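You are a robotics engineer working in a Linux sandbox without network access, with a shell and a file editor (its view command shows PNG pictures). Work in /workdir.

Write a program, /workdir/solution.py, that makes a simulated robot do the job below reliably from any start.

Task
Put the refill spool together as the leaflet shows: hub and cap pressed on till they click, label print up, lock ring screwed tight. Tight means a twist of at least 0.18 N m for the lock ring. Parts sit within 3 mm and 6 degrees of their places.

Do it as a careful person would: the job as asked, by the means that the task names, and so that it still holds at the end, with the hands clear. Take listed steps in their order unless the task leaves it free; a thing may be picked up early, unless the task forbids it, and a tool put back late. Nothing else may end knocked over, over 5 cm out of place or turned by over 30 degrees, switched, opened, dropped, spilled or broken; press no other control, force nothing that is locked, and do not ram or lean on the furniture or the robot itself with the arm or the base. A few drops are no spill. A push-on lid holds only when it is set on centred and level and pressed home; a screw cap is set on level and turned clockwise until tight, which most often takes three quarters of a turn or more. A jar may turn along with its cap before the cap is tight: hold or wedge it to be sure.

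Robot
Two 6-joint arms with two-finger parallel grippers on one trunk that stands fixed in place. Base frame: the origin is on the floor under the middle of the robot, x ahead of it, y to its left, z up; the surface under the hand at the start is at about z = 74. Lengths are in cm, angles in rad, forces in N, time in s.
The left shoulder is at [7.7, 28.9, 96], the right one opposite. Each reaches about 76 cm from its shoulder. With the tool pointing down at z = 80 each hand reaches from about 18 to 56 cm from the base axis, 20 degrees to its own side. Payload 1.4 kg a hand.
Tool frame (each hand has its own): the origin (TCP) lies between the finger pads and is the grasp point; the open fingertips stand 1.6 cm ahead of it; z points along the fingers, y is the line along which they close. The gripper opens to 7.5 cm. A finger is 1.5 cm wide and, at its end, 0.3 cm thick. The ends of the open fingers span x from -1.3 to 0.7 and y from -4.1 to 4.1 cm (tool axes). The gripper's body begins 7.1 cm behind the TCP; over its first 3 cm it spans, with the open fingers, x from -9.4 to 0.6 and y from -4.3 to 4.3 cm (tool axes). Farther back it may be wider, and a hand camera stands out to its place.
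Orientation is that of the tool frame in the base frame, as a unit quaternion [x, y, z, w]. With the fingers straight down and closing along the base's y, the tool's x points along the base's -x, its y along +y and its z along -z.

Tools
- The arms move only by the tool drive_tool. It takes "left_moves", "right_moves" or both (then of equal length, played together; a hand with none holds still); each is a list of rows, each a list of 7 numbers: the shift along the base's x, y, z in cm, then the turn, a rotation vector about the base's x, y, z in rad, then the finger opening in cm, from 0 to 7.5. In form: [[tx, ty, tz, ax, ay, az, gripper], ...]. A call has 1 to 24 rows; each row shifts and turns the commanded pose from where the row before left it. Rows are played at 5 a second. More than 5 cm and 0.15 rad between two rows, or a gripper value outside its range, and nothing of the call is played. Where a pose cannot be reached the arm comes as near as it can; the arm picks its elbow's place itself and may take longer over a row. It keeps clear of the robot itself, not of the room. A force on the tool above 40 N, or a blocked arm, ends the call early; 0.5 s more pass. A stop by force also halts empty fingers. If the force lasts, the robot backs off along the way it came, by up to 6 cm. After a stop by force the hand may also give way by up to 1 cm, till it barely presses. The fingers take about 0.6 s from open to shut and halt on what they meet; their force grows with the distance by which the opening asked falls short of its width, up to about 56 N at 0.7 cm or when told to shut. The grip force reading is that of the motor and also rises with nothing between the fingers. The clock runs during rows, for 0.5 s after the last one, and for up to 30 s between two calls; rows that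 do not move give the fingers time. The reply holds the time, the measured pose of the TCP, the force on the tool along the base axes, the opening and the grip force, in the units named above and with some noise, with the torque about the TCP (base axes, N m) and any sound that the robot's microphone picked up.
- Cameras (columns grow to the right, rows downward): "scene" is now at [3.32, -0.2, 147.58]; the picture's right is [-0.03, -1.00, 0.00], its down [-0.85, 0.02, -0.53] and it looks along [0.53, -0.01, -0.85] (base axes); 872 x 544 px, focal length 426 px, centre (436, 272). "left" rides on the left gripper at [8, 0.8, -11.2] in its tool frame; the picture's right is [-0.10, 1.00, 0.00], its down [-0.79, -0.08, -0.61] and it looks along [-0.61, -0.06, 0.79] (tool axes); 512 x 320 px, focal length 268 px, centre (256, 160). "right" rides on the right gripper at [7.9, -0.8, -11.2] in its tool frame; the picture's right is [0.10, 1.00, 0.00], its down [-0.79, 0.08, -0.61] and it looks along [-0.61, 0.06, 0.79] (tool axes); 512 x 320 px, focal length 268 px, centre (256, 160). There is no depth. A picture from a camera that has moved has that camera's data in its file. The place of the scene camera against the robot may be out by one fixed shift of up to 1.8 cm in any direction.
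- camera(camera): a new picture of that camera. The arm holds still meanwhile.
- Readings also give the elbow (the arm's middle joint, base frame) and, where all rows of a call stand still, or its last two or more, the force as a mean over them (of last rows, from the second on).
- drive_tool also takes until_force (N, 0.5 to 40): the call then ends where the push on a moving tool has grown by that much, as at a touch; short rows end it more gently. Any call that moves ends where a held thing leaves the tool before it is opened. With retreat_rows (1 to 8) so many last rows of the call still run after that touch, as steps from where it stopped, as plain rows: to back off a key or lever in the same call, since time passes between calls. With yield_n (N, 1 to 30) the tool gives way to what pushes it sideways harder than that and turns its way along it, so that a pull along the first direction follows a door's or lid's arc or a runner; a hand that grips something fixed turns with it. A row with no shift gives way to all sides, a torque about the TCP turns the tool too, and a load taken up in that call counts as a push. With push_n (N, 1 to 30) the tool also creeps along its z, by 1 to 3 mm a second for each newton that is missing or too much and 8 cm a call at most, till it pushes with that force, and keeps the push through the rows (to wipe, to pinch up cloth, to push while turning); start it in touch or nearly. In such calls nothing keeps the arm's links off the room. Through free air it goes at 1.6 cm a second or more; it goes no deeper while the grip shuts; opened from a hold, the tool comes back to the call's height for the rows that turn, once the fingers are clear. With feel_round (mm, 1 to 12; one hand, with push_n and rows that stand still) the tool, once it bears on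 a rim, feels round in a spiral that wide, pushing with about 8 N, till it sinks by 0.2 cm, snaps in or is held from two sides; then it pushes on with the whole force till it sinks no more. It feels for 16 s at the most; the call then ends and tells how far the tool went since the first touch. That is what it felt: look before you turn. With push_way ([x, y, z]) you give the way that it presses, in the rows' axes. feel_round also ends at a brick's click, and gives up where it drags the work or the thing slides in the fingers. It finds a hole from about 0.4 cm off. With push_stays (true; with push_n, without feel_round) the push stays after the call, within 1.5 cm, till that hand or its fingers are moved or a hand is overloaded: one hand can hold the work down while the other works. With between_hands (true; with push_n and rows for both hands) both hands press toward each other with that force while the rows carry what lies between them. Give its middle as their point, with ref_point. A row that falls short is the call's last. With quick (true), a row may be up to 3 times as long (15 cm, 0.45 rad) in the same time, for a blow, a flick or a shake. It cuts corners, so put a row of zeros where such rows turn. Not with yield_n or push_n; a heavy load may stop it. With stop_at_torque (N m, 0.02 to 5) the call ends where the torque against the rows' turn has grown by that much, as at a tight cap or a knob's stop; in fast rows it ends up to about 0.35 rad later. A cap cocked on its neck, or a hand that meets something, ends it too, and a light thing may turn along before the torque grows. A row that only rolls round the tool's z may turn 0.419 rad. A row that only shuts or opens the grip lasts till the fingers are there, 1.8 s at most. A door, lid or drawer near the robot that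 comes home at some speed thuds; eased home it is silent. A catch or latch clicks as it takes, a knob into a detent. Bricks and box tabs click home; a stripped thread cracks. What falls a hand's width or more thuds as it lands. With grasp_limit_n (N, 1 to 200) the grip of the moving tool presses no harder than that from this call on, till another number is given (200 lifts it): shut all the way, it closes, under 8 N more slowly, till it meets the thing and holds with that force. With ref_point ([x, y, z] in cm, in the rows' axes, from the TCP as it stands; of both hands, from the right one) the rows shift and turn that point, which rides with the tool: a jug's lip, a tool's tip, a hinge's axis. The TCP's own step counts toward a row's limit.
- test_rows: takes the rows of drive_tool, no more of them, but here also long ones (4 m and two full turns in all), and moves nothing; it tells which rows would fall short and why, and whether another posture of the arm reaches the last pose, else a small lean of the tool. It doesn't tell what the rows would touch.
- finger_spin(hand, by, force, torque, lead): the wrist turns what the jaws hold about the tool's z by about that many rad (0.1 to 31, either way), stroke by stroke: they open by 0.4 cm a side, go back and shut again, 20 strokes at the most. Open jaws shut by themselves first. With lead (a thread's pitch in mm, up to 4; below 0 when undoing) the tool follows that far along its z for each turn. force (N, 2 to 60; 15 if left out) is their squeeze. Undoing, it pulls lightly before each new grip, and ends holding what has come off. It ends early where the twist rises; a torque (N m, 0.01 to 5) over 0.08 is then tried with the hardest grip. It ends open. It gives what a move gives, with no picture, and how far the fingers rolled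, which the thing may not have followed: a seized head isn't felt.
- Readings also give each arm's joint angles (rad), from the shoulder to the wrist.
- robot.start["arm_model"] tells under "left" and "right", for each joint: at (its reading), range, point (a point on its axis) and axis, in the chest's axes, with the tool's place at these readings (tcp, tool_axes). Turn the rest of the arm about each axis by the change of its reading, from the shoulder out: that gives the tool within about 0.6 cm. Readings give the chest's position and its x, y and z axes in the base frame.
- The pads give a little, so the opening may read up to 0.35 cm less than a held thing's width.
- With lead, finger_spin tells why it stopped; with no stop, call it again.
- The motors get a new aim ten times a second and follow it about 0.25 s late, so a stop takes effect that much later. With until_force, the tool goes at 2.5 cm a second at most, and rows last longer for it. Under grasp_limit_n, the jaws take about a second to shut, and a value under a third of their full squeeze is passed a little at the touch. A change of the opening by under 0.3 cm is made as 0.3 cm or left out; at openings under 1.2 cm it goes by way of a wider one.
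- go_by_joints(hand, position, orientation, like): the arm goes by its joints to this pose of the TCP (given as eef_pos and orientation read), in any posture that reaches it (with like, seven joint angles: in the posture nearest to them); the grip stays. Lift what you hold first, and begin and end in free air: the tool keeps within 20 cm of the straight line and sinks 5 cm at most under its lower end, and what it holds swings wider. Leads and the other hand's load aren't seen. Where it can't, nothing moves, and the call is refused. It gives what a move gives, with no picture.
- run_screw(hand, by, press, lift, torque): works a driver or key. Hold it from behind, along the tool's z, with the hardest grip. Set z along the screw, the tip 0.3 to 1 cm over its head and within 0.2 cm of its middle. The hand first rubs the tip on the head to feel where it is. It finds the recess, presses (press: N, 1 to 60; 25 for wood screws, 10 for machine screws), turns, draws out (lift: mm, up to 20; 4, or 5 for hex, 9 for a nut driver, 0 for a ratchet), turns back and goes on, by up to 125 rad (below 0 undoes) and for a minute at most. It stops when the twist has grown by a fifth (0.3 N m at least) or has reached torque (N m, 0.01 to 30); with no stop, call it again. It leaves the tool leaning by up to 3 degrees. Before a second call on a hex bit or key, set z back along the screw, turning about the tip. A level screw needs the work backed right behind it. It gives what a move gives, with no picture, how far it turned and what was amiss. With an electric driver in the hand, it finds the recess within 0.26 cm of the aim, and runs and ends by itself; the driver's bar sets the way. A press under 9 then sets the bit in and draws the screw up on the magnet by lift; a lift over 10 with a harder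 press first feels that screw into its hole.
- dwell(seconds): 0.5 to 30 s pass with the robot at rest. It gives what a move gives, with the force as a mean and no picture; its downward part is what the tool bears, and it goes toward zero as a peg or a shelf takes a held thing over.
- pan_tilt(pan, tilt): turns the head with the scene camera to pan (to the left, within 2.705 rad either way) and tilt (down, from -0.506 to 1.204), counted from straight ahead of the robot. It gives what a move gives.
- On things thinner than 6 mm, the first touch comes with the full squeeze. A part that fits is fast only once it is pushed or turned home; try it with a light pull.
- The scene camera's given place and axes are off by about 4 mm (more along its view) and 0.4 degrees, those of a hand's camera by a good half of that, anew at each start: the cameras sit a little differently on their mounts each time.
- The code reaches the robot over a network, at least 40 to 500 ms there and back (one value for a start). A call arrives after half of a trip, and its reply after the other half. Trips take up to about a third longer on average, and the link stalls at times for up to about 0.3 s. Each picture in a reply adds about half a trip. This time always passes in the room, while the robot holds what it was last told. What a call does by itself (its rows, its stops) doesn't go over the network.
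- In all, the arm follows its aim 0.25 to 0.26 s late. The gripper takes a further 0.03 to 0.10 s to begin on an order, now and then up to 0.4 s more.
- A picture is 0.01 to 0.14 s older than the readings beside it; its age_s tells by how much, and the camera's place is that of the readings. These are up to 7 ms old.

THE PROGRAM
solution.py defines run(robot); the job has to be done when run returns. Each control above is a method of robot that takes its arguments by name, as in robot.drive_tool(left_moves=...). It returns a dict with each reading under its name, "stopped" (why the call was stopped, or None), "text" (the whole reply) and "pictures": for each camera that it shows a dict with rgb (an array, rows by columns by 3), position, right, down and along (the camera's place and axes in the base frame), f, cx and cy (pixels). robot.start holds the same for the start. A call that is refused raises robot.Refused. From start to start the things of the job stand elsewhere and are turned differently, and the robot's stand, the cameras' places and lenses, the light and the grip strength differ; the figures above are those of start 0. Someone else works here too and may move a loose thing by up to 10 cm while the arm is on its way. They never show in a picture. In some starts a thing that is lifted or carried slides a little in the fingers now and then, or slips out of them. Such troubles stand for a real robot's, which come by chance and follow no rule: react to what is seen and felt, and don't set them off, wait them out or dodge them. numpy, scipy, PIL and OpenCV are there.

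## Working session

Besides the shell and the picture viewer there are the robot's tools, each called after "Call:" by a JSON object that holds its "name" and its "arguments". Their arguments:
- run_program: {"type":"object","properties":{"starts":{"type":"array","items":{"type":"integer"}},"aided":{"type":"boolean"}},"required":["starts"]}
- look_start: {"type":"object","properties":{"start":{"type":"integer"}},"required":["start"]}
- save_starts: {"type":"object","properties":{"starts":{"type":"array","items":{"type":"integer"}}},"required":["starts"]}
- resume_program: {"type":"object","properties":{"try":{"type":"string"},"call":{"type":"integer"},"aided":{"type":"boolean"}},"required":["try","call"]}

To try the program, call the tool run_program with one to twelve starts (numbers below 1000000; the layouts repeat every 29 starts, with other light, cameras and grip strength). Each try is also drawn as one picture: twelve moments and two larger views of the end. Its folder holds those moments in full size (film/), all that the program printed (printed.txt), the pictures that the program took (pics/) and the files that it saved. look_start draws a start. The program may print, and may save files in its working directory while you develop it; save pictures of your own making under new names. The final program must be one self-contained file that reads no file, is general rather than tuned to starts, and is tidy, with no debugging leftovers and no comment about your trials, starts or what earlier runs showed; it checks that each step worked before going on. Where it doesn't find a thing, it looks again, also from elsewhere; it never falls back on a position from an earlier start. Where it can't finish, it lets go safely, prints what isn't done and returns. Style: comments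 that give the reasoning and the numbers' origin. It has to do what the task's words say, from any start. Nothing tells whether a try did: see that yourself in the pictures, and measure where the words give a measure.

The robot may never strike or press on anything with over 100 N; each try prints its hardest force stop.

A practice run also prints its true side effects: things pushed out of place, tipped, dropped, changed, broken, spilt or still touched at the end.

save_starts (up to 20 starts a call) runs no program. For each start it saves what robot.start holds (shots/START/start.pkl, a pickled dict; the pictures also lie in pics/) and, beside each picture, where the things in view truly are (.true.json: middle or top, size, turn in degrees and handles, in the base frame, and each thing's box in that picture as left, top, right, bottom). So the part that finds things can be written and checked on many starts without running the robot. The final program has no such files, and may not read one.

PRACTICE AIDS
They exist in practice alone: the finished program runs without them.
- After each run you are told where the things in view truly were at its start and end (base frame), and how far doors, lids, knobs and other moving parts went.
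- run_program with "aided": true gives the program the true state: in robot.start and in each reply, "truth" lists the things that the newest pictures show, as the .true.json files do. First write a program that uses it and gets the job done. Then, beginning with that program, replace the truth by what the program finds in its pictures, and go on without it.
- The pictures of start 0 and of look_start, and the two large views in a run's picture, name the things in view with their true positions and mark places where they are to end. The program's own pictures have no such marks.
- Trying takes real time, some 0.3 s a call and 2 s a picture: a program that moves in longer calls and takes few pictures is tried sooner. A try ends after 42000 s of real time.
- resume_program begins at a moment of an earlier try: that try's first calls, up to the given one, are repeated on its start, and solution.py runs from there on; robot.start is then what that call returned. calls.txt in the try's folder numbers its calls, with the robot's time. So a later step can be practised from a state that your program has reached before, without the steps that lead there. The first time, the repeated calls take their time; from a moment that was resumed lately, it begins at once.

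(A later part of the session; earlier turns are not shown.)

```bash
cd /workdir && cat src/40_arm.py
```

```text
# ---------------------------------------------------------------------------
# The arms.
# ---------------------------------------------------------------------------

class Setback(Exception):
    """A step went otherwise than planned; it may be tried again."""


class Ear:
    """Keeps track of the snap fits by their sounds."""

    def __init__(self):
        self.owed = 0       # clicks of hub and cap that have yet to be heard

    def note(self, reply):
        for sound in re.findall("snap|pop", reply.get("heard") or ""):
            self.owed = self.owed + 1 if sound == "pop" else max(self.owed - 1, 0)


class Chain:
    """An arm's kinematics, from the robot's arm model."""

    def __init__(self, model, chest):
        self.used = [k for k, a in enumerate(model["axis"]) if np.linalg.norm(a) > .5]
        self.at, self.limits, points, axes = (
            np.array(model[key], float)[self.used] for key in ("at", "range", "point", "axis"))
        self.points, self.axes = chest(points), unit(axes) @ chest.R.T
        self.limits += [.08, -.08]
        self.limits[2, 0] = .5      # with a straighter elbow the readings are centimetres off
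        u, _, v = np.linalg.svd(np.transpose(model["tool_axes"]))
        self.tool = chest @ Pose(model["tcp"], u @ v)

    def forward(self, q):
        """The tool's pose and the Jacobian."""
        R, t, points, axes = np.eye(3), np.zeros(3), [], []
        for axis, point, change in zip(self.axes, self.points, q - self.at):
            points.append(R @ point + t)
            axes.append(R @ axis)
            r = cv2.Rodrigues(axis * change)[0]
            t, R = t + R @ (point - r @ point), R @ r
        tool = Pose(t, R) @ self.tool
        return tool, np.c_[np.cross(axes, tool.p - points), axes].T

    def inverse(self, pose, q):
        """Joint angles for the pose, clear of their limits, or None."""
        weight = np.array([1, 1, 1, 20, 20, 20.])
        for _ in range(25):
            tool, J = self.forward(q)
            miss = np.r_[pose.p - tool.p, cv2.Rodrigues(pose.R @ tool.R.T)[0].ravel()] * weight
            if abs(miss).max() < .02:
                return q
            J = J * weight[:, None]
            d = np.linalg.solve(J.T @ J + .3 * np.eye(6), J.T @ miss)
            q = np.clip(q + d * min(1, .6 / abs(d).max()), *self.limits.T)
        return None


def tool_axes(yaw, tilt=0.):
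    """Fingers down, leaning by tilt toward yaw; they close level, across it."""
    return turn(UP * yaw) @ turn([0, -tilt, 0]) @ np.diag([-1., 1, -1])


def hand_points(opening):
    """Points over the fingers, the gripper's body and its camera."""
    fingers = sum(finger_edges(opening, np.array([NIB[2], .8, 0, -1.5, -3, -5])), ())
    body = [(x, y, -7.1) for x in np.linspace(-9.4, .6, 6) for y in np.linspace(-4.3, 4.3, 5)]
    camera = [(x, y, z) for x, z in ((6, -9), (8.5, -8.5), (10.5, -10), (11, -12))
              for y in (-3, -1, 1, 3)]
    return np.concatenate([*fingers, body, camera])


OPEN_HAND = hand_points(7.5)


def sunk(pose):
    """How deep the open hand dips into the room that the robot keeps clear
    round its own trunk, which is 17.5 cm ahead and 88 cm high."""
    x, _, z = pose(OPEN_HAND).T
    return 88 - z[x < 17.5].min(initial=88)


# Friction keeps each joint so far (rad) behind its command, either way.
PLAY = np.array([3, 16, 7, 6, 4, 5]) / 1000


class Arm:
    def __init__(self, robot, side, ear):
        self.robot, self.side, self.ear = robot, side, ear
        start = robot.start
        chest = Pose(start["chest position"], np.transpose(start["chest axes"]))
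        self.chain = Chain(start["arm_model"][side], chest)
        # The joints' zeros are off by a degree or two each, which turns the
        # hand from its reading; flanges seen lying level tell by how much.
        self.zeros, self.zeros_cov = np.zeros(6), np.eye(6) * .03 ** 2
        self.shift = np.zeros(3)    # from its readings to the scene camera's frame
        self.mounts, self.offsets = [], []      # the camera's place on the hand
        self.note(start)
        self.grip = 7.5             # the opening last asked for
        self.lag = np.zeros(6)      # where each joint stands within its play
        self.view(start["pictures"][side])

    def note(self, reply):
        def value(name):
            return np.array(reply[f"{self.side}_{name}"], float)
        self.read = Pose(value("eef_pos"), Rotation.from_quat(value("orientation")).as_matrix())
        self.q = value("joint angles")[self.chain.used]
        self.opening, self.force = float(value("opening")), value("wrist_force")
        self.reply = reply

    def skew(self, q):
        return turn(self.chain.forward(q)[1][3:] @ self.zeros)

    @property
    def tool(self):
        return Pose(self.read.p + self.shift, self.skew(self.q) @ self.read.R)

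    @property
    def base(self):
        return self.chain.points[0] + self.shift

    def bearing(self, point):
        return np.arctan2(*(point - self.base)[1::-1])

    def span(self, pose):
        return np.linalg.norm((pose.p - self.base)[:2])

    def joints_for(self, pose, margin=.5):
        """Joint angles for a pose that is margin (cm) short of the reach."""
        bearing = self.bearing(pose.p)
        roll = wrap(np.arctan2(pose.R[1, 1], pose.R[0, 1]) - np.pi / 2 - bearing)
        if self.span(pose) > 72 or abs(roll) > 2.2 or sunk(pose) > .01:
            return None
        mirror = np.sign(self.base[1])      # the two arms count their turns oppositely
        q = np.array([-mirror * bearing, .7, 1.3, 1., 1.57, mirror * roll])
        pose = Pose(pose.p - self.shift, self.skew(q).T @ pose.R)
        q = self.chain.inverse(pose.moved(heading(bearing) * margin), q)
        return None if q is None else self.chain.inverse(pose, q)

    def in_reach(self, pose):
        """The nearest pose that the arm can take: over the trunk, with fingers
        that lean toward the shoulder stood upright, and then drawn in."""
        near, away = pose, heading(self.bearing(pose.p))
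        for _ in range(18):
            near = near.moved(UP * sunk(near))
            if self.joints_for(near, .1) is not None:
                return near
            if near.axis @ away < -.05:
                near = Pose(near.p, turn(.08 * np.cross(near.axis, away)) @ near.R)
            else:
                near = near.moved(-away)
        return pose

    def drive(self, rows, **options):
        rows = [[*map(float, row), float(self.grip)] for row in rows]
        for k in range(0, len(rows), 24):
            self.note(self.robot.drive_tool(**{self.side + "_moves": rows[k:k + 24]}, **options))
            self.ear.note(self.reply)
            if self.reply["stopped"]:
                break
        return self.reply["stopped"]

    def move(self, *poses, step=4.):
        """Go through the poses in straight lines."""
        at, rows, before = self.tool, [], self.q
        skew = self.skew(self.q)
        for pose in poses:
            row = np.r_[pose.p - at.p, skew.T @ rotvec(pose.R @ at.R.T)]
            n = int(max(np.linalg.norm(row[:3]) / step, np.linalg.norm(row[3:]) / .13)) + 1
            rows += [row / n] * n
            at = pose
        # A joint that turns back first has to cross its play; asking for that
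        # at once keeps the tool on its line.
        J = self.chain.forward(self.q)[1]
        asked = np.linalg.lstsq(J, np.sum(rows, 0), rcond=1e-3)[0]
        extra = (PLAY * np.sign(asked) - self.lag) * np.clip(abs(asked) / .012 - .5, 0, .8)
        stopped = self.drive([J @ extra] * int(abs(extra).max() > .001) + rows)
        went = self.q - before
        self.lag = np.where(abs(went) > .02, PLAY * np.sign(went),
                            np.clip(self.lag + extra + asked - went, -PLAY, PLAY))
        if stopped:
            raise Setback(f"the {self.side} arm was stopped: {stopped}")

    def miss(self, pose):
        tool = self.tool
        return np.linalg.norm(pose.p - tool.p), np.linalg.norm(rotvec(pose.R @ tool.R.T))

    def settle(self, pose):
        """The soft joints stop short, so the rest is asked for again. Sticking
        joints overshoot a small step, hence only a share of that."""
        for _ in range(5):
            far, turned = self.miss(pose)
            if far < .3 and turned < .025:
                break
            self.move(between(self.tool, pose, .7 if far < .6 else 1))

    def rise(self, height, step=2.):
        """Straight up until the TCP is at least so high."""
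        goal = self.in_reach(Pose(np.r_[self.tool.p[:2], height], self.tool.R))
        for _ in range(4):
            if self.tool.p[2] < height - .4:
                self.move(goal, step=step)

    def nudge(self, goal, drop, point):
        """A small step down that steers a point of the tool frame toward the
        vertical it has at the goal. The elbow moves in jumps of 3 mm at the
        hand, so it rests, and the wrist makes up for it by a slight lean."""
        tool = self.tool
        J = self.chain.forward(self.q)[1][:, [0, 1, 3, 4, 5]]
        effect = np.r_[J[:3] + np.cross(J[3:].T, tool.R @ point).T, 4 * J[3:]]
        wanted = np.r_[.7 * (goal(point) - tool(point))[:2], -drop, 2 * rotvec(goal.R @ tool.R.T)]
        step = J @ np.linalg.lstsq(effect, wanted, rcond=None)[0]
        self.move(Pose(tool.p + step[:3], turn(step[3:]) @ tool.R), step=1.)

    def line_up(self, goal, within=.1, point=NIB):
        """Down through free air till the point is on its place at the goal."""
        if np.linalg.norm((goal(point) - self.tool(point))[:2]) > .45:
            self.settle(Pose(np.r_[goal.p[:2], max(self.tool.p[2], goal.p[2])], goal.R))
        for _ in range(10):
            gap = goal(point) - self.tool(point)
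            if np.linalg.norm(gap[:2]) < within and gap[2] > -.2 or self.force[2] > 6:
                break
            self.nudge(goal, np.clip(-gap[2], 0, .4), point)

    def descend(self, goal, step=.5, push=4., point=NIB):
        """Straight down to the goal or to a touch; tells how far is left."""
        free = np.clip(self.force[2], -1, 1)
        for _ in range(20):
            left = (self.tool(point) - goal(point))[2]
            if left < .15 or self.force[2] - free > push:
                break
            self.nudge(goal, left / np.ceil(left / step), point)
        return left

    def push(self, force, rows=np.zeros((8, 6)), way=-UP, **options):
        """Press that way, however the hand leans, through the rows."""
        return self.drive(rows, push_n=force, push_way=unit(way).tolist(), **options)

    def roll(self, by, rate):
        """Rows that turn the hand clockwise about its own axis."""
        count = int(np.ceil(by / rate))
        return [np.r_[0, 0, 0, self.read.axis * by / count]] * count

    def ease(self, to=2.5):
        """Take back a command that lies deep under what the tool rests on."""
        for _ in range(8):
            if self.force[2] < to:
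                break
            # The arm gives by about 1 cm for 5 N.
            rise = min(self.force[2] / 7, 4)
            self.drive([np.r_[UP * rise / 3, 0, 0, 0]] * 3)

    def travel(self, pose, height, step=4.):
        """Up to the height, across, and down to the pose."""
        goal = self.joints_for(pose, 0)
        if goal is None:
            raise Setback("the place is out of reach")
        self.rise(height)
        a = self.tool.p
        b = self.in_reach(Pose(np.r_[pose.p[:2], max(pose.p[2], height)], pose.R))
        # On the way the hand is turned as the joints would turn it, so that the
        # wrist does not take the short way round through its stop. Turned so it
        # may reach less far, and is then drawn in.
        way = []
        for share in np.arange(1, 6) / 6:
            R = self.skew(self.q) @ self.chain.forward(self.q + share * (goal - self.q))[0].R
            way.append(self.in_reach(Pose(a + share * (b.p - a), R)))
        self.move(*way, b, step=step)
        self.move(pose, step=min(step, 2.5))

    def set_grip(self, opening, **options):
        self.grip = float(np.clip(opening, 0, 7.5))
        self.drive(np.zeros((2, 6)), **options)

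    def view(self, picture=None):
        """A picture of the hand camera, placed where the camera truly is."""
        picture = picture or self.robot.camera(camera=self.side)["pictures"][self.side]
        given = camera_pose(picture)
        empty = self.opening > 7.3 and len(self.mounts) < 9
        if empty:
            mount = self.read.inv @ given
            self.mounts.append(np.r_[mount.p, rotvec(mount.R)])
        mount = np.median(self.mounts, 0)
        mount = Pose(mount[:3], turn(mount[3:]))
        self.read = given @ mount.inv       # the arm creeps on after its reading
        tool = self.tool
        view = View(picture, tool @ mount)
        # The camera sits some millimetres off its given place; the fingers
        # show by how much.
        if empty:
            offset, match = find_fingers(view, tool, self.opening)
            self.offsets += [offset] * int(match > .6)
        if self.offsets:
            view.pose = view.pose.moved(-tool.R @ np.median(self.offsets, 0))
        mask_gripper(view, tool, self.opening)
        return view

    def learn(self, rows, misses, noise):
        """A Kalman step for the joints' zeros: rows @ change = misses."""
        P = self.zeros_cov
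        gain = P @ rows.T @ np.linalg.inv(rows @ P @ rows.T + noise ** 2 * np.eye(len(rows)))
        self.zeros, self.zeros_cov = self.zeros + gain @ misses, P - gain @ rows @ P

    def learn_level(self, axis):
        """This axis, as the camera has it, is truly upright."""
        self.learn(self.chain.forward(self.q)[1][3:5], np.cross(axis, UP)[:2], .005)

    def learn_heading(self, q0, lever0, q1, lever1, gap):
        """A thing at rest seemed to shift by gap between two sightings; the
        levers run from the TCP to it."""
        rows = [np.cross(self.chain.forward(q)[1][3:].T, lever).T
                for q, lever in ((q0, lever0), (q1, lever1))]
        self.learn((rows[1] - rows[0])[:2], -gap[:2], .1)
```

```bash
cd /workdir && cat dev/dbg.py dev/e4.py dev/e6.py dev/e2.py dev/show.py && ls runs/041_start65 | head -30
```

```text
import pickle
np.set_printoptions(suppress=True,linewidth=200,precision=2)
TN={'lower flange':LOWER,'refill hub':HUB,'filament refill':REFILL,'upper flange':UPPER,'label ring':LABEL,'lock ring':RING,'desiccant cartridge':CARTRIDGE,'hub cap':CAP}
def tpose(t): return Pose([*t['centre'][:2],t['foot_top_z'][0]],turn(UP*np.radians(t['yaw']+30)))
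class Spy:
    def __init__(s,robot):
        s.r=robot; s.start=robot.start; s.Refused=robot.Refused; s.log=[]; s.truth={}; s.see(robot.start); s.n=0; s.npic=0
    def see(s,r):
        for t in r.get('truth') or []:
            if t['name'] in TN: s.truth[TN[t['name']]]=t
    def __getattr__(s,name):
        def f(**k):
            r=getattr(s.r,name)(**k); s.see(r); G['out']+=[f"{s.n+1} HEARD {r['heard']}\n"] if r.get('heard') else []; s.n+=1; s.npic+=name=='camera'; s.log.append((name,k,{a:b for a,b in r.items() if a!='pictures'})); return r
        return f
    def tt(s,*parts):
        return ' | '.join(f"{p.name[:6]} {s.truth[p]['centre']} tilt {s.truth[p]['tilt']} yaw {s.truth[p]['yaw']}" for p in parts)
def extra(r):
    keys=('time_s','left','right','chest','head')
    return ' / '.join(l for l in r['text'].split('\n') if not l.startswith(keys))
def state(a,tag=''):
    print(f"{tag:10s} p{a.tool.p} lean{np.degrees(-a.tool.axis[:2])} F{a.force} T{np.array(a.reply[a.side+'_ft_torque'])} op {a.opening} gf {a.reply[a.side+'_grip_force']} t {a.reply['time_s']} {extra(a.reply)[:300]}")
G={'fits':[],'out':[]}
_view=Arm.view
def _v(self,*a):
    v=G['view']=_view(self,*a); G['tool']=self.tool; G['opening']=self.opening; return v
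Arm.view=_v
def dump():
    open('debug.txt','w').write(''.join(G['out']))
    pickle.dump(G['job'].robot.log,open('log.pkl','wb')); pickle.dump(G['fits'],open('fits.pkl','wb'))
def log(tag,*a):
    job=G['job']; spy=job.robot; out=[]
    for x in a:
        if isinstance(x,Part):
            t=spy.truth.get(x); out.append(x.name[:6]+(f" true {tpose(t).p} t{t['tilt']}" if t else ''))
        elif isinstance(x,Sighting) and x.pose is None: out.append('none')
        elif isinstance(x,Sighting): out.append(f"s{x.score:.2f} {x.pose.p} lean{np.degrees(x.pose.axis[:2])}")
        elif isinstance(x,(float,list,np.ndarray)): out.append(str(np.round(np.array(x,float),2)))
        else: out.append(str(x))
    arm=job.arm; r=arm.reply
    S=[x for x in a if isinstance(x,Sighting)]
    if S and tag!='survey' and S[0].pose is not None and 'view' in G:
        v=G['view']; P=[x for x in a if isinstance(x,Part)][0]
        G['fits'].append(dict(n=spy.n,tag=tag,part=P.name,pose=(S[0].pose.p,S[0].pose.R),score=S[0].score,pic=spy.npic,cam=(v.pose.p,v.pose.R),f=v.f,tool=(G['tool'].p,G['tool'].R),opening=G['opening'],solids=[(q.name,w.p,w.R) for q,w in v.solids]+[(q.name,S[0].pose.raised(h).p,S[0].pose.R) for q,h in v.riders],truth={q.name:t for q,t in spy.truth.items()}))
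    if tag=='aim':
        P=a[0]; g=HUB if HUB in job.fitted else LOWER; b=(arm.tool@job.in_hand).p-job.seat(P); t=tpose(spy.truth[P]).p-tpose(spy.truth[g]).p-UP*(SEATS[P]-SEATS[g]) if P in spy.truth else b*np.nan
        out=[P.name[:6],f'believed {b} true {t} err {np.linalg.norm((b-t)[:2]):.2f} lean {np.degrees((arm.tool@job.in_hand).axis[:2])} t{spy.truth[P]["tilt"] if P in spy.truth else ""}']
    if tag in('shut','press','state'): out.append(f"p{arm.tool.p} F{arm.force} Tz {r[arm.side+'_ft_torque'][2]} op {arm.opening} gf {r[arm.side+'_grip_force']} {extra(r)[:200]}")
    G['out'].append(' '.join([f"{spy.n:3d} {arm.side[0]} {tag}",*out])+'\n')
def begin(robot):
    job=G['job']=Job(Spy(robot)); return job
def snapshot(job):
    P=lambda p:(p.p,p.R)
    arms=[{k:(P(v) if isinstance(v,Pose) else v) for k,v in a.__dict__.items() if k not in('robot','chain','ear')} for a in job.arms]
    s=dict(arms=arms,arm=job.arms.index(job.arm),where={p.name:P(w) for p,w in job.where.items()},fitted=[p.name for p in job.fitted],held=job.held and job.held.name,in_hand=P(job.in_hand),rims=job.rims,unsnapped=job.ear.owed,table=(job.table.rgb.astype(np.uint8),job.table.f,job.table.centre+.5,P(job.table.pose)),start=dict(job.robot.start))
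    pickle.dump(s,open(f'snap{job.robot.n}.pkl','wb')); G['out'].append(f'SNAP {job.robot.n}\n')
def restore(robot,s):
    s=pickle.load(open(s,'rb')); spy=Spy(robot); spy.start=s['start']; job=G['job']=Job(spy); N={p.name:p for p in PARTS}
    for a,d in zip(job.arms,s['arms']):
        a.__dict__.update(d); a.read=Pose(*a.read)
    job.arm=job.arms[s['arm']]; job.where={N[n]:Pose(*w) for n,w in s['where'].items()}; job.fitted=[N[n] for n in s['fitted']]
    job.held=N.get(s['held']); job.in_hand=Pose(*s['in_hand']); job.rims=s['rims']; job.ear.owed=s.get('unsnapped',False)
    if 'table' in s: rgb,f,c,p=s['table']; job.table=View(dict(rgb=rgb,f=f,cx=c[0],cy=c[1]),Pose(*p))
    return job
# drop test: each listed part is let go once, somewhere on its way to the spool
DROP=set(DROP_PARTS)
_bring=Job.bring_over
def bring(self,part,spin=None):
    if part in DROP:
        DROP.discard(part); arm=self.arm
        rng=np.random.default_rng(int(abs(self.robot.start['left_eef_pos'][0]*100))+PARTS.index(part))
        R=self.choose_set_down(self.seat(part),5,self.fitted,spin).R
        top=max(SEATS[p]+p.height for p in self.fitted)-SEATS[part]
        goal=self.over_spool(R,top+3); h=self.safe_height(goal); share=rng.uniform(*SHARE)
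        g=between(arm.tool,goal,share); g=Pose(np.r_[g.p[:2],h],g.R)
        if part.radius<3 and part is not RING and TOPPLE:
            g=Pose(g.p+UP*1.5,turn(heading(rng.uniform(0,7))*.75)@g.R)
            for _ in range(20):
                if arm.joints_for(g,0) is not None: break
                g=Pose(g.p,turn(heading(rng.uniform(0,7))*.75)@tool_axes(arm.bearing(g.p)))
        arm.travel(arm.in_reach(g),h,2.5)
        arm.set_grip(arm.opening+1.5); arm.set_grip(0)
        log('DROP',part,share)
        raise Setback('test drop')
    return _bring(self,part,spin)
Job.bring_over=bring
# resume harness: needs SNAP (path), SIDE (0/1 arm at work), RETRY (begin as after a setback)
def run(robot):
    job=restore(robot,SNAP)
    try:
        for a in job.arms: a.note(robot.start)
        job.arm=job.arms[SIDE]; first=RETRY
        for part in PARTS:
            if part in job.fitted and not (part is RING and globals().get('REDO_RING')): continue
            job.ear.owed+=part in (HUB,CAP)
            if first:
                job.free_hand(); job.strayed.add(part); job.survey([part]); first=False
            job.persist(job.fit,part)
            if part is globals().get('LAST'): break
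        print('done')
    except Setback as e: print('GAVE UP',e)
    finally: job.withdraw(); dump()
_run=run; _Job=Job
class Job(_Job):
    def __init__(self,robot):
        super().__init__(robot); G['job']=self
    def persist(self,step,*parts):
        log('STEP',*parts); super().persist(step,*parts); snapshot(self)
def run(robot):
    try: _run(Spy(robot))
    finally: dump()
"""python3 dev/show.py RUN cols scale n1 n2 ... : the pictures at these call numbers with their fits -> /tmp/z.png"""
exec(open('/workdir/dev/lib.py').read())
F=load_fits(sys.argv[1]); tile([whole([f for f in F if f['n']==int(n)],float(sys.argv[3])) for n in sys.argv[4:]],int(sys.argv[2]))
calls.txt
debug.txt
film
film.png
fits.pkl
log.pkl
pics
printed.txt
snap139.pkl
snap236.pkl
snap24.pkl
snap332.pkl
snap407.pkl
snap60.pkl
snap813.pkl
solution.py
```

```bash
cd /workdir && grep -n "SETBACK\|DROP\|aside\|grasp" runs/041_start65/debug.txt | cut -c1-200 | tail -50
```

```text
20: 34 l grasp [-0.43  0.   -1.  ]
30: 69 l grasp [ 0.24  0.   -1.  ]
34: 82 l SETBACK the left arm was stopped: stopped in row 9 (left hand): the held thing left the tool; the commanded pose is now the measured one
39: 99 l grasp [-0.53  0.   -1.  ]
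60:146 l grasp [-0.32  0.   -1.  ]
64:160 l DROP refill true [41.6 25.3 74. ] t0 0.58
65:160 l SETBACK test drop
70:176 l grasp [ 0.38  0.   -1.  ]
73:182 l SETBACK the left arm was stopped: stopped in row 4 (left hand): the held thing left the tool; the commanded pose is now the measured one
78:204 l grasp [ 1.13  0.   -1.  ]
97:254 r grasp [-0.57  0.   -1.  ]
101:270 r DROP upper  true [45.1 -1.  73.4] t13 0.41
102:270 r SETBACK test drop
107:288 l grasp [-1.67  0.28 -1.  ]
127:344 r grasp [ 0.23  0.   -1.  ]
131:358 r DROP label  true [ 43.8 -19.7  76.2] t0 0.03
132:358 r SETBACK test drop
137:374 r grasp [-0.49  0.   -1.  ]
157:419 r grasp [ 2.11  0.   -1.  ]
161:431 r DROP lock r true [40.6 -1.5 74.1] t166 0.63
162:431 r SETBACK test drop
168:455 r grasp [ 1.44  0.21 -1.  ]
200:544 l grasp [-0.25  0.7  -1.  ]
204:551 l aside -2.41 False
209:576 l grasp [-1.53  0.7  -1.  ]
213:587 l aside -0.86 False
218:611 l grasp [ 0.5  0.  -1. ]
282:823 l grasp [-0.75  0.   -1.  ]
286:836 l DROP desicc true [42.3 16.5 73.4] t90 0.64
287:836 l SETBACK test drop
295:861 l grasp [-0.08  0.28 -1.  ]
299:870 l aside -1.23 False
306:901 l grasp [-0.06  0.21 -1.  ]
310:910 l aside -1.26 False
319:945 l SETBACK the desiccant cartridge cannot be taken where it lies
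327:970 l SETBACK the desiccant cartridge cannot be taken where it lies
336:998 l SETBACK the desiccant cartridge cannot be taken where it lies
347:1032 l SETBACK the desiccant cartridge cannot be taken where it lies
355:1057 l SETBACK the desiccant cartridge cannot be taken where it lies
```

```bash
cd /workdir && sed -n 278,360p runs/041_start65/debug.txt | cut -c1-220; grep -n "desicc" runs/041_start58/debug.txt | cut -c1-200 | tail -70; grep -n "aside\|grasp" runs/041_start58/debug.txt | tail -40
```

```text
SNAP 813
813 l STEP desicc true [53.4 30.  74. ] t0
817 l spot desicc true [53.4 30.  74. ] t0 s0.91 [54.55 30.47 74.15] lean[-0.18 -0.61]
820 l spot desicc true [53.4 30.  74. ] t0 s0.92 [54.55 30.17 74.37] lean[-0.39  0.25]
823 l grasp [-0.75  0.   -1.  ]
827 l state [-0.17 -0.01 -0.37] p[54.38 30.16 79.11] F[-4.2 -0.3 -0.7] Tz -0.03 op 5.01 gf 0.1 
829 l shut p[54.31 30.17 78.9 ] F[-2.4  0.3 -0.2] Tz -0.02 op 2.82 gf 15.8 
831 l load desicc true [53.  30.  76.2] t1 s0.88 [54.06 30.19 76.66] lean[ 0.52 -0.94] [ 0.2   0.09 -0.07]
836 l DROP desicc true [42.3 16.5 73.4] t90 0.64
836 l SETBACK test drop
843 l spot upper  true [32.4 10.4 78.2] t0 s0.80 [33.73 10.69 78.02] lean[0.36 0.07]
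843 l survey desicc true [42.3 16.5 73.4] t90 s0.74 [42.1  17.1  74.82] lean[ 13.33 -13.77]
846 l spot desicc true [42.3 16.5 73.4] t90 s0.68 [45.56 16.82 76.39] lean[-56.94   2.15]
849 l spot desicc true [42.3 16.5 73.4] t90 s0.54 [41.59 16.92 75.68] lean[-0.24  0.25]
853 l spot desicc true [42.3 16.5 73.4] t90 s0.85 [45.7  17.1  75.91] lean[-57.26  -1.28]
856 l spot desicc true [42.3 16.5 73.4] t90 s0.56 [45.87 16.91 75.01] lean[-56.72  -0.91]
859 l spot desicc true [42.3 16.5 73.4] t90 s0.49 [46.03 17.11 74.99] lean[-56.95  -2.5 ]
861 l grasp [-0.08  0.28 -1.  ]
866 l state [ 0.24 -0.08  0.02] p[42.55 16.86 76.23] F[-1.5  1.4  1.5] Tz 0.05 op 5.1 gf 0.0 
868 l shut p[42.61 16.89 76.09] F[ 0.6 -0.2  0.6] Tz -0.02 op 2.82 gf 16.2 
870 l load desicc true [42.6 16.4 76. ] t90 s0.57 [46.2  16.92 77.87] lean[-57.09  -2.28] [ 0.09 -0.04 -0.31]
870 l aside -1.23 False
874 l load desicc true [31.7 28.2 75.7] t85 s0.52 [35.24 28.47 77.77] lean[-57.29   0.34] [ 0.01 -0.02 -0.1 ]
883 l spot desicc true [31.4 28.2 73.4] t90 s0.85 [35.05 28.49 75.38] lean[-57.28  -0.09]
887 l spot desicc true [31.4 28.2 73.4] t90 s0.60 [30.79 28.6  75.07] lean[-0.32 -1.03]
891 l spot desicc true [31.4 28.2 73.4] t90 s0.81 [34.76 28.64 75.77] lean[-57.25  -0.85]
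894 l spot desicc true [31.4 28.2 73.4] t90 s0.63 [34.84 28.58 74.95] lean[-56.43  -0.38]
897 l spot desicc true [31.4 28.2 73.4] t90 s0.63 [34.96 28.54 74.91] lean[-56.65  -0.49]
901 l grasp [-0.06  0.21 -1.  ]
906 l state [ 0.2  -0.06  0.12] p[31.52 28.44 76.44] F[-1.  -0.2  1.6] Tz -0.05 op 5.13 gf 0.0 
908 l shut p[31.5  28.44 76.4 ] F[-0.6  0.4  0.7] Tz -0.02 op 2.79 gf 16.4 
910 l load desicc true [31.8 28.2 76. ] t89 s0.86 [35.23 28.35 77.84] lean[-56.85   0.51] [ 0.11 -0.04 -0.28]
910 l aside -1.26 False
914 l load desicc true [31.6 28.1 75.6] t82 s0.49 [34.87 28.48 78.32] lean[-57.24  -0.32] [ 0.15  0.03 -0.59]
923 l spot desicc true [31.7 28.5 73.6] t90 s0.88 [35.17 28.72 75.54] lean[-57.27   1.56]
927 l spot desicc true [31.7 28.5 73.6] t90 s0.66 [35.07 28.9  74.96] lean[-56.33   1.18]
930 l spot desicc true [31.7 28.5 73.6] t90 s0.59 [31.87 28.95 73.92] lean[ 0.07 -0.48]
934 l spot desicc true [31.7 28.5 73.6] t90 s0.83 [35.   28.83 75.75] lean[-57.25   1.02]
938 l spot desicc true [31.7 28.5 73.6] t90 s0.59 [31.1  28.87 75.1 ] lean[-0.4 -1.2]
942 l spot desicc true [31.7 28.5 73.6] t90 s0.73 [30.56 29.28 74.76] lean[ 46.18 -11.44]
945 l spot desicc true [31.7 28.5 73.6] t90 s0.84 [30.32 29.   75.67] lean[57.23 -1.8 ]
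945 l SETBACK the desiccant cartridge cannot be taken where it lies
952 l spot upper  true [32.4 10.4 78.2] t0 s0.81 [33.77 10.71 77.93] lean[0.29 0.07]
952 l survey desicc true [31.7 28.5 73.6] t90 s0.76 [34.61 27.9  77.56] lean[-57.05   3.26]
955 l spot desicc true [31.7 28.5 73.6] t90 s0.73 [34.9  28.84 75.09] lean[-55.94   1.45]
959 l spot desicc true [31.7 28.5 73.6] t90 s0.64 [31.14 29.02 75.  ] lean[-0.39 -0.76]
963 l spot desicc true [31.7 28.5 73.6] t90 s0.80 [34.82 28.6  76.74] lean[-56.04   4.15]
966 l spot desicc true [31.7 28.5 73.6] t90 s0.81 [35.04 28.74 75.09] lean[-56.57   2.13]
970 l spot desicc true [31.7 28.5 73.6] t90 s0.62 [31.02 28.94 75.24] lean[-0.39 -1.03]
970 l SETBACK the desiccant cartridge cannot be taken where it lies
977 l spot upper  true [32.4 10.4 78.2] t0 s0.81 [33.78 10.71 77.9 ] lean[0.28 0.04]
977 l survey desicc true [31.7 28.5 73.6] t90 s0.77 [35.77 28.67 75.65] lean[-54.81   9.36]
980 l spot desicc true [31.7 28.5 73.6] t90 s0.55 [35.09 28.73 74.94] lean[-56.44   2.12]
984 l spot desicc true [31.7 28.5 73.6] t90 s0.62 [30.88 28.91 75.34] lean[-0.28 -0.98]
988 l spot desicc true [31.7 28.5 73.6] t90 s0.83 [34.97 28.81 75.8 ] lean[-57.28   1.44]
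991 l spot desicc true [31.7 28.5 73.6] t90 s0.62 [35.12 28.77 74.92] lean[-56.5    1.67]
994 l spot desicc true [31.7 28.5 73.6] t90 s0.57 [31.84 28.88 73.99] lean[-0.05 -0.48]
998 l spot desicc true [31.7 28.5 73.6] t90 s0.81 [34.88 28.73 76.24] lean[-57.02   2.67]
998 l SETBACK the desiccant cartridge cannot be taken where it lies
1005 l spot upper  true [32.4 10.4 78.2] t0 s0.81 [33.79 10.71 77.9 ] lean[0.27 0.01]
1005 l survey desicc true [31.7 28.5 73.6] t90 s0.77 [35.75 28.64 75.66] lean[-54.78   9.71]
1008 l spot desicc true [31.7 28.5 73.6] t90 s0.55 [34.59 28.82 75.81] lean[-57.07   0.56]
1012 l spot desicc true [31.7 28.5 73.6] t90 s0.69 [35.14 28.91 74.95] lean[-56.59   1.24]
1015 l spot desicc true [31.7 28.5 73.6] t90 s0.63 [34.53 28.72 75.91] lean[-56.91   0.98]
1019 l spot desicc true [31.7 28.5 73.6] t90 s0.74 [35.21 28.75 74.92] lean[-56.78   0.85]
1022 l spot desicc true [31.7 28.5 73.6] t90 s0.57 [31.   28.78 74.8 ] lean[-0.39 -0.65]
1026 l spot desicc true [31.7 28.5 73.6] t90 s0.82 [34.98 28.83 75.75] lean[-57.2    0.78]
1029 l spot desicc true [31.7 28.5 73.6] t90 s0.72 [35.05 28.76 74.98] lean[-56.29   1.97]
1032 l spot desicc true [31.7 28.5 73.6] t90 s0.59 [31.85 28.85 73.97] lean[-0.   -0.64]
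1032 l SETBACK the desiccant cartridge cannot be taken where it lies
1039 l spot upper  true [32.4 10.4 78.2] t0 s0.81 [33.8  10.72 77.88] lean[0.28 0.02]
1039 l survey desicc true [31.7 28.5 73.6] t90 s0.76 [35.76 28.66 75.65] lean[-54.82   9.33]
1042 l spot desicc true [31.7 28.5 73.6] t90 s0.61 [35.17 28.69 74.92] lean[-56.48   2.88]
1046 l spot desicc true [31.7 28.5 73.6] t90 s0.61 [30.97 28.99 75.16] lean[-0.38 -1.02]
1050 l spot desicc true [31.7 28.5 73.6] t90 s0.83 [34.96 28.81 75.71] lean[-57.27   0.98]
1053 l spot desicc true [31.7 28.5 73.6] t90 s0.64 [31.1  28.87 74.98] lean[-0.37 -0.82]
1057 l spot desicc true [31.7 28.5 73.6] t90 s0.85 [35.03 28.89 75.72] lean[-57.21   0.49]
1057 l SETBACK the desiccant cartridge cannot be taken where it lies
317:1019 l spot desicc true [32.6 14.5 73.7] t90 s0.91 [34.77 13.   75.77] lean[-41.52  39.39]
318:1023 l spot desicc true [32.6 14.5 73.7] t90 s0.88 [34.63 13.17 74.99] lean[-41.03  39.18]
319:1027 l spot desicc true [32.6 14.5 73.7] t90 s0.87 [34.59 13.19 75.9 ] lean[-41.78  39.17]
325:1044 l survey desicc true [31.  13.2 73.9] t90 s0.78 [33.29 11.77 75.55] lean[-41.58  38.94]
326:1047 l spot desicc true [31.  13.2 73.9] t90 s0.91 [33.02 11.8  75.53] lean[-42.86  38.  ]
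327:1054 r spot desicc true [31.  13.2 73.9] t90 s0.88 [32.54 11.59 75.09] lean[-42.94  37.93]
328:1059 r spot desicc true [31.  13.2 73.9] t90 s0.81 [32.62 12.13 75.47] lean[-42.87  38.01]
332:1071 r load desicc true [31.  13.2 76.3] t90 s0.86 [32.7  12.1  78.09] lean[-42.48  38.44] [-0.    0.02  0.04]
334:1075 r load desicc true [ 32.6 -18.7  75.7] t83 s0.81 [ 34.8  -19.69  77.15] lean[-47.7   31.33] [-0.1  -0.01  0.43]
335:1086 r spot desicc true [ 33.3 -18.6  73.7] t90 s0.80 [ 35.51 -19.83  75.01] lean[-47.59  31.9 ]
336:1093 l spot desicc true [ 33.3 -18.6  73.7] t90 s0.83 [ 34.97 -20.53  75.52] lean[-47.19  32.13]
337:1099 r spot desicc true [ 33.3 -18.6  73.7] t90 s0.89 [ 35.61 -19.96  75.19] lean[-47.55  31.89]
338:1102 r spot desicc true [ 33.3 -18.6  73.7] t90 s0.90 [ 35.58 -19.89  75.18] lean[-47.61  31.82]
342:1115 r load desicc true [ 33.3 -18.6  76.4] t90 s0.95 [ 35.64 -19.81  77.85] lean[-47.39  32.18] [-0.12 -0.    0.06]
344:1119 r load desicc true [ 32.4 -18.5  76.1] t89 s0.87 [ 34.87 -17.05  77.72] lean[-47.53 -31.99] [-0.04 -0.02  0.02]
345:1129 r spot desicc true [ 32.9 -18.1  73.9] t90 s0.88 [ 35.4  -16.79  74.89] lean[-46.75 -32.68]
346:1133 r spot desicc true [ 32.9 -18.1  73.9] t90 s0.86 [ 35.39 -16.9   74.7 ] lean[-46.43 -32.87]
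347:1136 r spot desicc true [ 32.9 -18.1  73.9] t90 s0.91 [ 35.36 -16.76  75.51] lean[-46.82 -33.01]
351:1147 r load desicc true [ 32.9 -18.3  76.3] t90 s0.84 [ 35.48 -16.88  77.95] lean[-46.65 -33.26] [0.06 0.04 0.19]
353:1151 r load desicc true [ 32.3 -18.6  76. ] t89 s0.79 [ 34.6  -16.89  77.57] lean[-41.56 -39.42] [ 0.05 -0.01  0.06]
354:1162 r spot desicc true [ 32.3 -18.5  73.7] t90 s0.76 [ 34.59 -16.86  75.09] lean[-41.04 -39.77]
355:1166 r spot desicc true [ 32.3 -18.5  73.7] t90 s0.72 [ 34.43 -16.92  74.69] lean[-40.3  -39.73]
356:1169 r spot desicc true [ 32.3 -18.5  73.7] t90 s0.91 [ 34.44 -17.11  75.64] lean[-40.89 -40.13]
363:1190 r survey desicc true [ 24.4 -27.5  73.8] t90 s0.75 [ 26.46 -25.47  75.44] lean[-40.13 -40.86]
364:1193 r spot desicc true [ 24.4 -27.5  73.8] t90 s0.86 [ 26.36 -26.02  74.92] lean[-37.97 -42.91]
365:1196 r spot desicc true [ 24.4 -27.5  73.8] t90 s0.79 [ 26.06 -25.93  74.7 ] lean[-37.65 -43.16]
369:1208 r load desicc true [ 24.7 -27.5  76.2] t90 s0.95 [ 26.42 -25.79  77.11] lean[-38.06 -42.82] [-0.15 -0.    0.08]
371:1212 r load desicc true [ 32.9 -18.4  77. ] t89 s0.96 [ 35.16 -17.37  78.04] lean[-51.41 -25.28] [-0.06 -0.01  0.04]
372:1225 r spot desicc true [ 33.  -18.4  73.9] t90 s0.73 [ 35.31 -17.44  74.67] lean[-51.06 -25.92]
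373:1229 r spot desicc true [ 33.  -18.4  73.9] t90 s0.90 [ 35.7  -17.31  75.26] lean[-51.3  -25.47]
374:1234 r spot desicc true [ 33.  -18.4  73.9] t90 s0.90 [ 35.66 -17.31  75.31] lean[-51.34 -25.4 ]
378:1245 r load desicc true [ 33.1 -18.4  76.3] t90 s0.93 [ 35.76 -17.15  77.78] lean[-51.33 -25.44] [-0.03  0.03  0.06]
380:1249 r load desicc true [ 32.2 -18.6  76.3] t92 s0.91 [ 34.85 -17.47  77.66] lean[-51.48 -25.14] [-0.    0.01  0.02]
381:1260 r spot desicc true [ 32.4 -18.7  73.9] t90 s0.88 [ 34.99 -17.62  75.34] lean[-51.15 -25.78]
382:1264 r spot desicc true [ 32.4 -18.7  73.9] t90 s0.80 [ 34.96 -17.75  74.63] lean[-50.49 -25.2 ]
383:1267 r spot desicc true [ 32.4 -18.7  73.9] t90 s0.84 [ 35.02 -17.59  74.73] lean[-50.29 -26.56]
387:1279 r load desicc true [ 32.6 -18.6  76.3] t89 s0.81 [ 35.14 -17.4   77.53] lean[-50.19 -26.95] [ 0.06 -0.02 -0.13]
389:1283 r load desicc true [ 32.4 -18.6  75.8] t83 s0.80 [ 34.9  -17.51  77.61] lean[-51.36 -25.39] [ 0.02  0.03 -0.06]
390:1293 r spot desicc true [ 32.4 -18.6  73.7] t90 s0.88 [ 34.97 -17.49  75.43] lean[-51.26 -25.58]
391:1297 r spot desicc true [ 32.4 -18.6  73.7] t90 s0.86 [ 34.94 -17.51  74.56] lean[-50.43 -25.51]
392:1300 r spot desicc true [ 32.4 -18.6  73.7] t90 s0.76 [ 35.05 -17.51  74.71] lean[-50.27 -26.71]
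396:1312 r load desicc true [ 32.6 -18.6  76.2] t90 s0.85 [ 35.17 -17.48  77.41] lean[-50.23 -26.91] [ 0.05  0.   -0.16]
398:1316 r load desicc true [ 32.4 -18.6  76. ] t84 s0.84 [ 34.95 -17.57  77.8 ] lean[-51.43 -25.25] [ 0.01  0.02 -0.06]
399:1326 r spot desicc true [ 32.2 -18.7  73.8] t90 s0.89 [ 34.88 -17.67  75.39] lean[-51.34 -25.41]
400:1326 r SETBACK there is no good hold on the desiccant cartridge
402:1333 r survey desicc true [ 32.2 -18.7  73.8] t90 s0.81 [ 34.99 -17.26  75.53] lean[-50.13 -26.63]
403:1336 r spot desicc true [ 32.2 -18.7  73.8] t90 s0.86 [ 34.87 -17.71  74.73] lean[-50.54 -25.8 ]
404:1340 r spot desicc true [ 32.2 -18.7  73.8] t90 s0.67 [ 34.84 -17.61  74.55] lean[-50.55 -25.32]
405:1343 r spot desicc true [ 32.2 -18.7  73.8] t90 s0.79 [ 34.87 -17.45  74.64] lean[-50.31 -26.67]
409:1354 r load desicc true [ 32.5 -18.6  76.4] t89 s0.84 [ 35.05 -17.42  77.6 ] lean[-50.56 -26.46] [ 0.07 -0.02 -0.21]
411:1358 r load desicc true [ 32.1 -26.2  76. ] t84 s0.82 [ 34.87 -25.5   77.69] lean[-51.76 -24.58] [ 0.    0.01 -0.07]
412:1368 r spot desicc true [ 32.  -26.3  73.7] t90 s0.73 [ 34.86 -25.59  74.72] lean[-51.48 -23.93]
413:1372 r spot desicc true [ 32.  -26.3  73.7] t90 s0.73 [ 34.75 -25.71  74.52] lean[-51.2  -23.67]
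414:1375 r spot desicc true [ 32.  -26.3  73.7] t90 s0.78 [ 34.89 -25.55  74.61] lean[-51.27 -25.03]
418:1387 r load desicc true [ 32.7 -26.3  76.4] t89 s0.86 [ 35.52 -25.55  77.67] lean[-51.61 -24.63] [ 0.03 -0.04 -0.17]
420:1391 r load desicc true [ 32.3 -26.1  76.2] t86 s0.85 [ 35.27 -26.27  77.74] lean[-57.3   -0.01] [ 0.    0.01 -0.06]
421:1401 r spot desicc true [ 32.1 -26.4  73.8] t90 s0.88 [ 35.1  -26.75  75.32] lean[-57.28   1.06]
422:1405 r spot desicc true [ 32.1 -26.4  73.8] t90 s0.85 [ 34.86 -26.68  74.52] lean[-56.02   0.72]
423:1408 r spot desicc true [ 32.1 -26.4  73.8] t90 s0.66 [ 35.07 -26.8   74.6 ] lean[-56.69  -0.1 ]
427:1420 r load desicc true [ 32.3 -26.5  76.2] t89 s0.77 [ 35.2  -26.73  77.29] lean[-56.82  -0.54] [-0.04  0.   -0.08]
431:1429 r survey desicc true [ 30.6 -24.6  73.7] t90 s0.82 [ 33.13 -24.62  75.58] lean[-55.69  12.1 ]
432:1432 r spot desicc true [ 30.6 -24.6  73.7] t90 s0.73 [ 33.19 -25.16  74.31] lean[-54.23   9.18]
433:1436 r spot desicc true [ 30.6 -24.6  73.7] t90 s0.86 [ 33.36 -25.13  75.19] lean[-56.63   8.66]
434:1440 r spot desicc true [ 30.6 -24.6  73.7] t90 s0.73 [ 33.22 -25.07  74.25] lean[-54.57   8.58]
435:1444 r spot desicc true [ 30.6 -24.6  73.7] t90 s0.73 [ 32.62 -25.02  76.74] lean[-52.52   7.23]
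436:1448 r spot desicc true [ 30.6 -24.6  73.7] t90 s0.84 [ 33.04 -25.04  75.89] lean[-54.36   7.55]
437:1452 r spot desicc true [ 30.6 -24.6  73.7] t90 s0.85 [ 33.36 -25.21  75.02] lean[-56.6    8.88]
438:1456 r spot desicc true [ 30.6 -24.6  73.7] t90 s0.62 [ 33.3  -25.05  74.22] lean[-55.03   8.31]
439:1459 r spot desicc true [ 30.6 -24.6  73.7] t90 s0.57 [ 29.18 -24.52  75.06] lean[-0.14  1.26]
440:1459 r SETBACK the desiccant cartridge cannot be taken where it lies
20: 33 l grasp [ 0.46  0.   -1.  ]
30: 71 l grasp [ 0.04  0.   -1.  ]
39:103 l grasp [ 0.77  0.   -1.  ]
61:153 l grasp [-0.35  0.   -1.  ]
83:238 l grasp [-1.55  0.7   1.  ]
116:372 r grasp [-0.55  0.   -1.  ]
126:405 r grasp [0.7 0.  1. ]
146:452 r grasp [-0.03  0.   -1.  ]
156:486 r grasp [-0.71  0.   -1.  ]
176:530 r grasp [ 0.21  0.   -1.  ]
186:559 r grasp [ 1.59  0.56 -1.  ]
291:927 l grasp [ 0.57  0.   -1.  ]
301:960 l grasp [-0.15  0.56 -1.  ]
305:970 l aside -1.03 False
311:997 l grasp [-0.84  0.56 -1.  ]
315:1006 l aside -1.0 False
320:1029 l grasp [-0.82  0.7  -1.  ]
329:1062 r grasp [ 2.51 -0.14 -1.  ]
333:1071 r aside 1.43 False
339:1106 r grasp [-0.66  0.42 -1.  ]
343:1115 r aside -1.19 False
348:1138 r grasp [ 0.69  0.56 -1.  ]
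352:1147 r aside -1.04 False
357:1171 r grasp [ 0.7  0.7 -1. ]
360:1181 r aside -0.89 False
366:1199 r grasp [ 0.75 -0.28 -1.  ]
370:1208 r aside -1.86 False
375:1236 r grasp [ 0.43  0.35 -1.  ]
379:1245 r aside -1.28 False
384:1270 r grasp [ 0.43  0.28 -1.  ]
388:1279 r aside -1.21 False
393:1302 r grasp [ 0.43  0.28 -1.  ]
397:1312 r aside -1.23 False
406:1345 r grasp [ 0.42  0.28 -1.  ]
410:1354 r aside -1.23 False
415:1378 r grasp [ 0.42  0.28 -1.  ]
419:1387 r aside -1.25 False
424:1411 r grasp [-0.12  0.21 -1.  ]
428:1420 r aside -1.26 False
```

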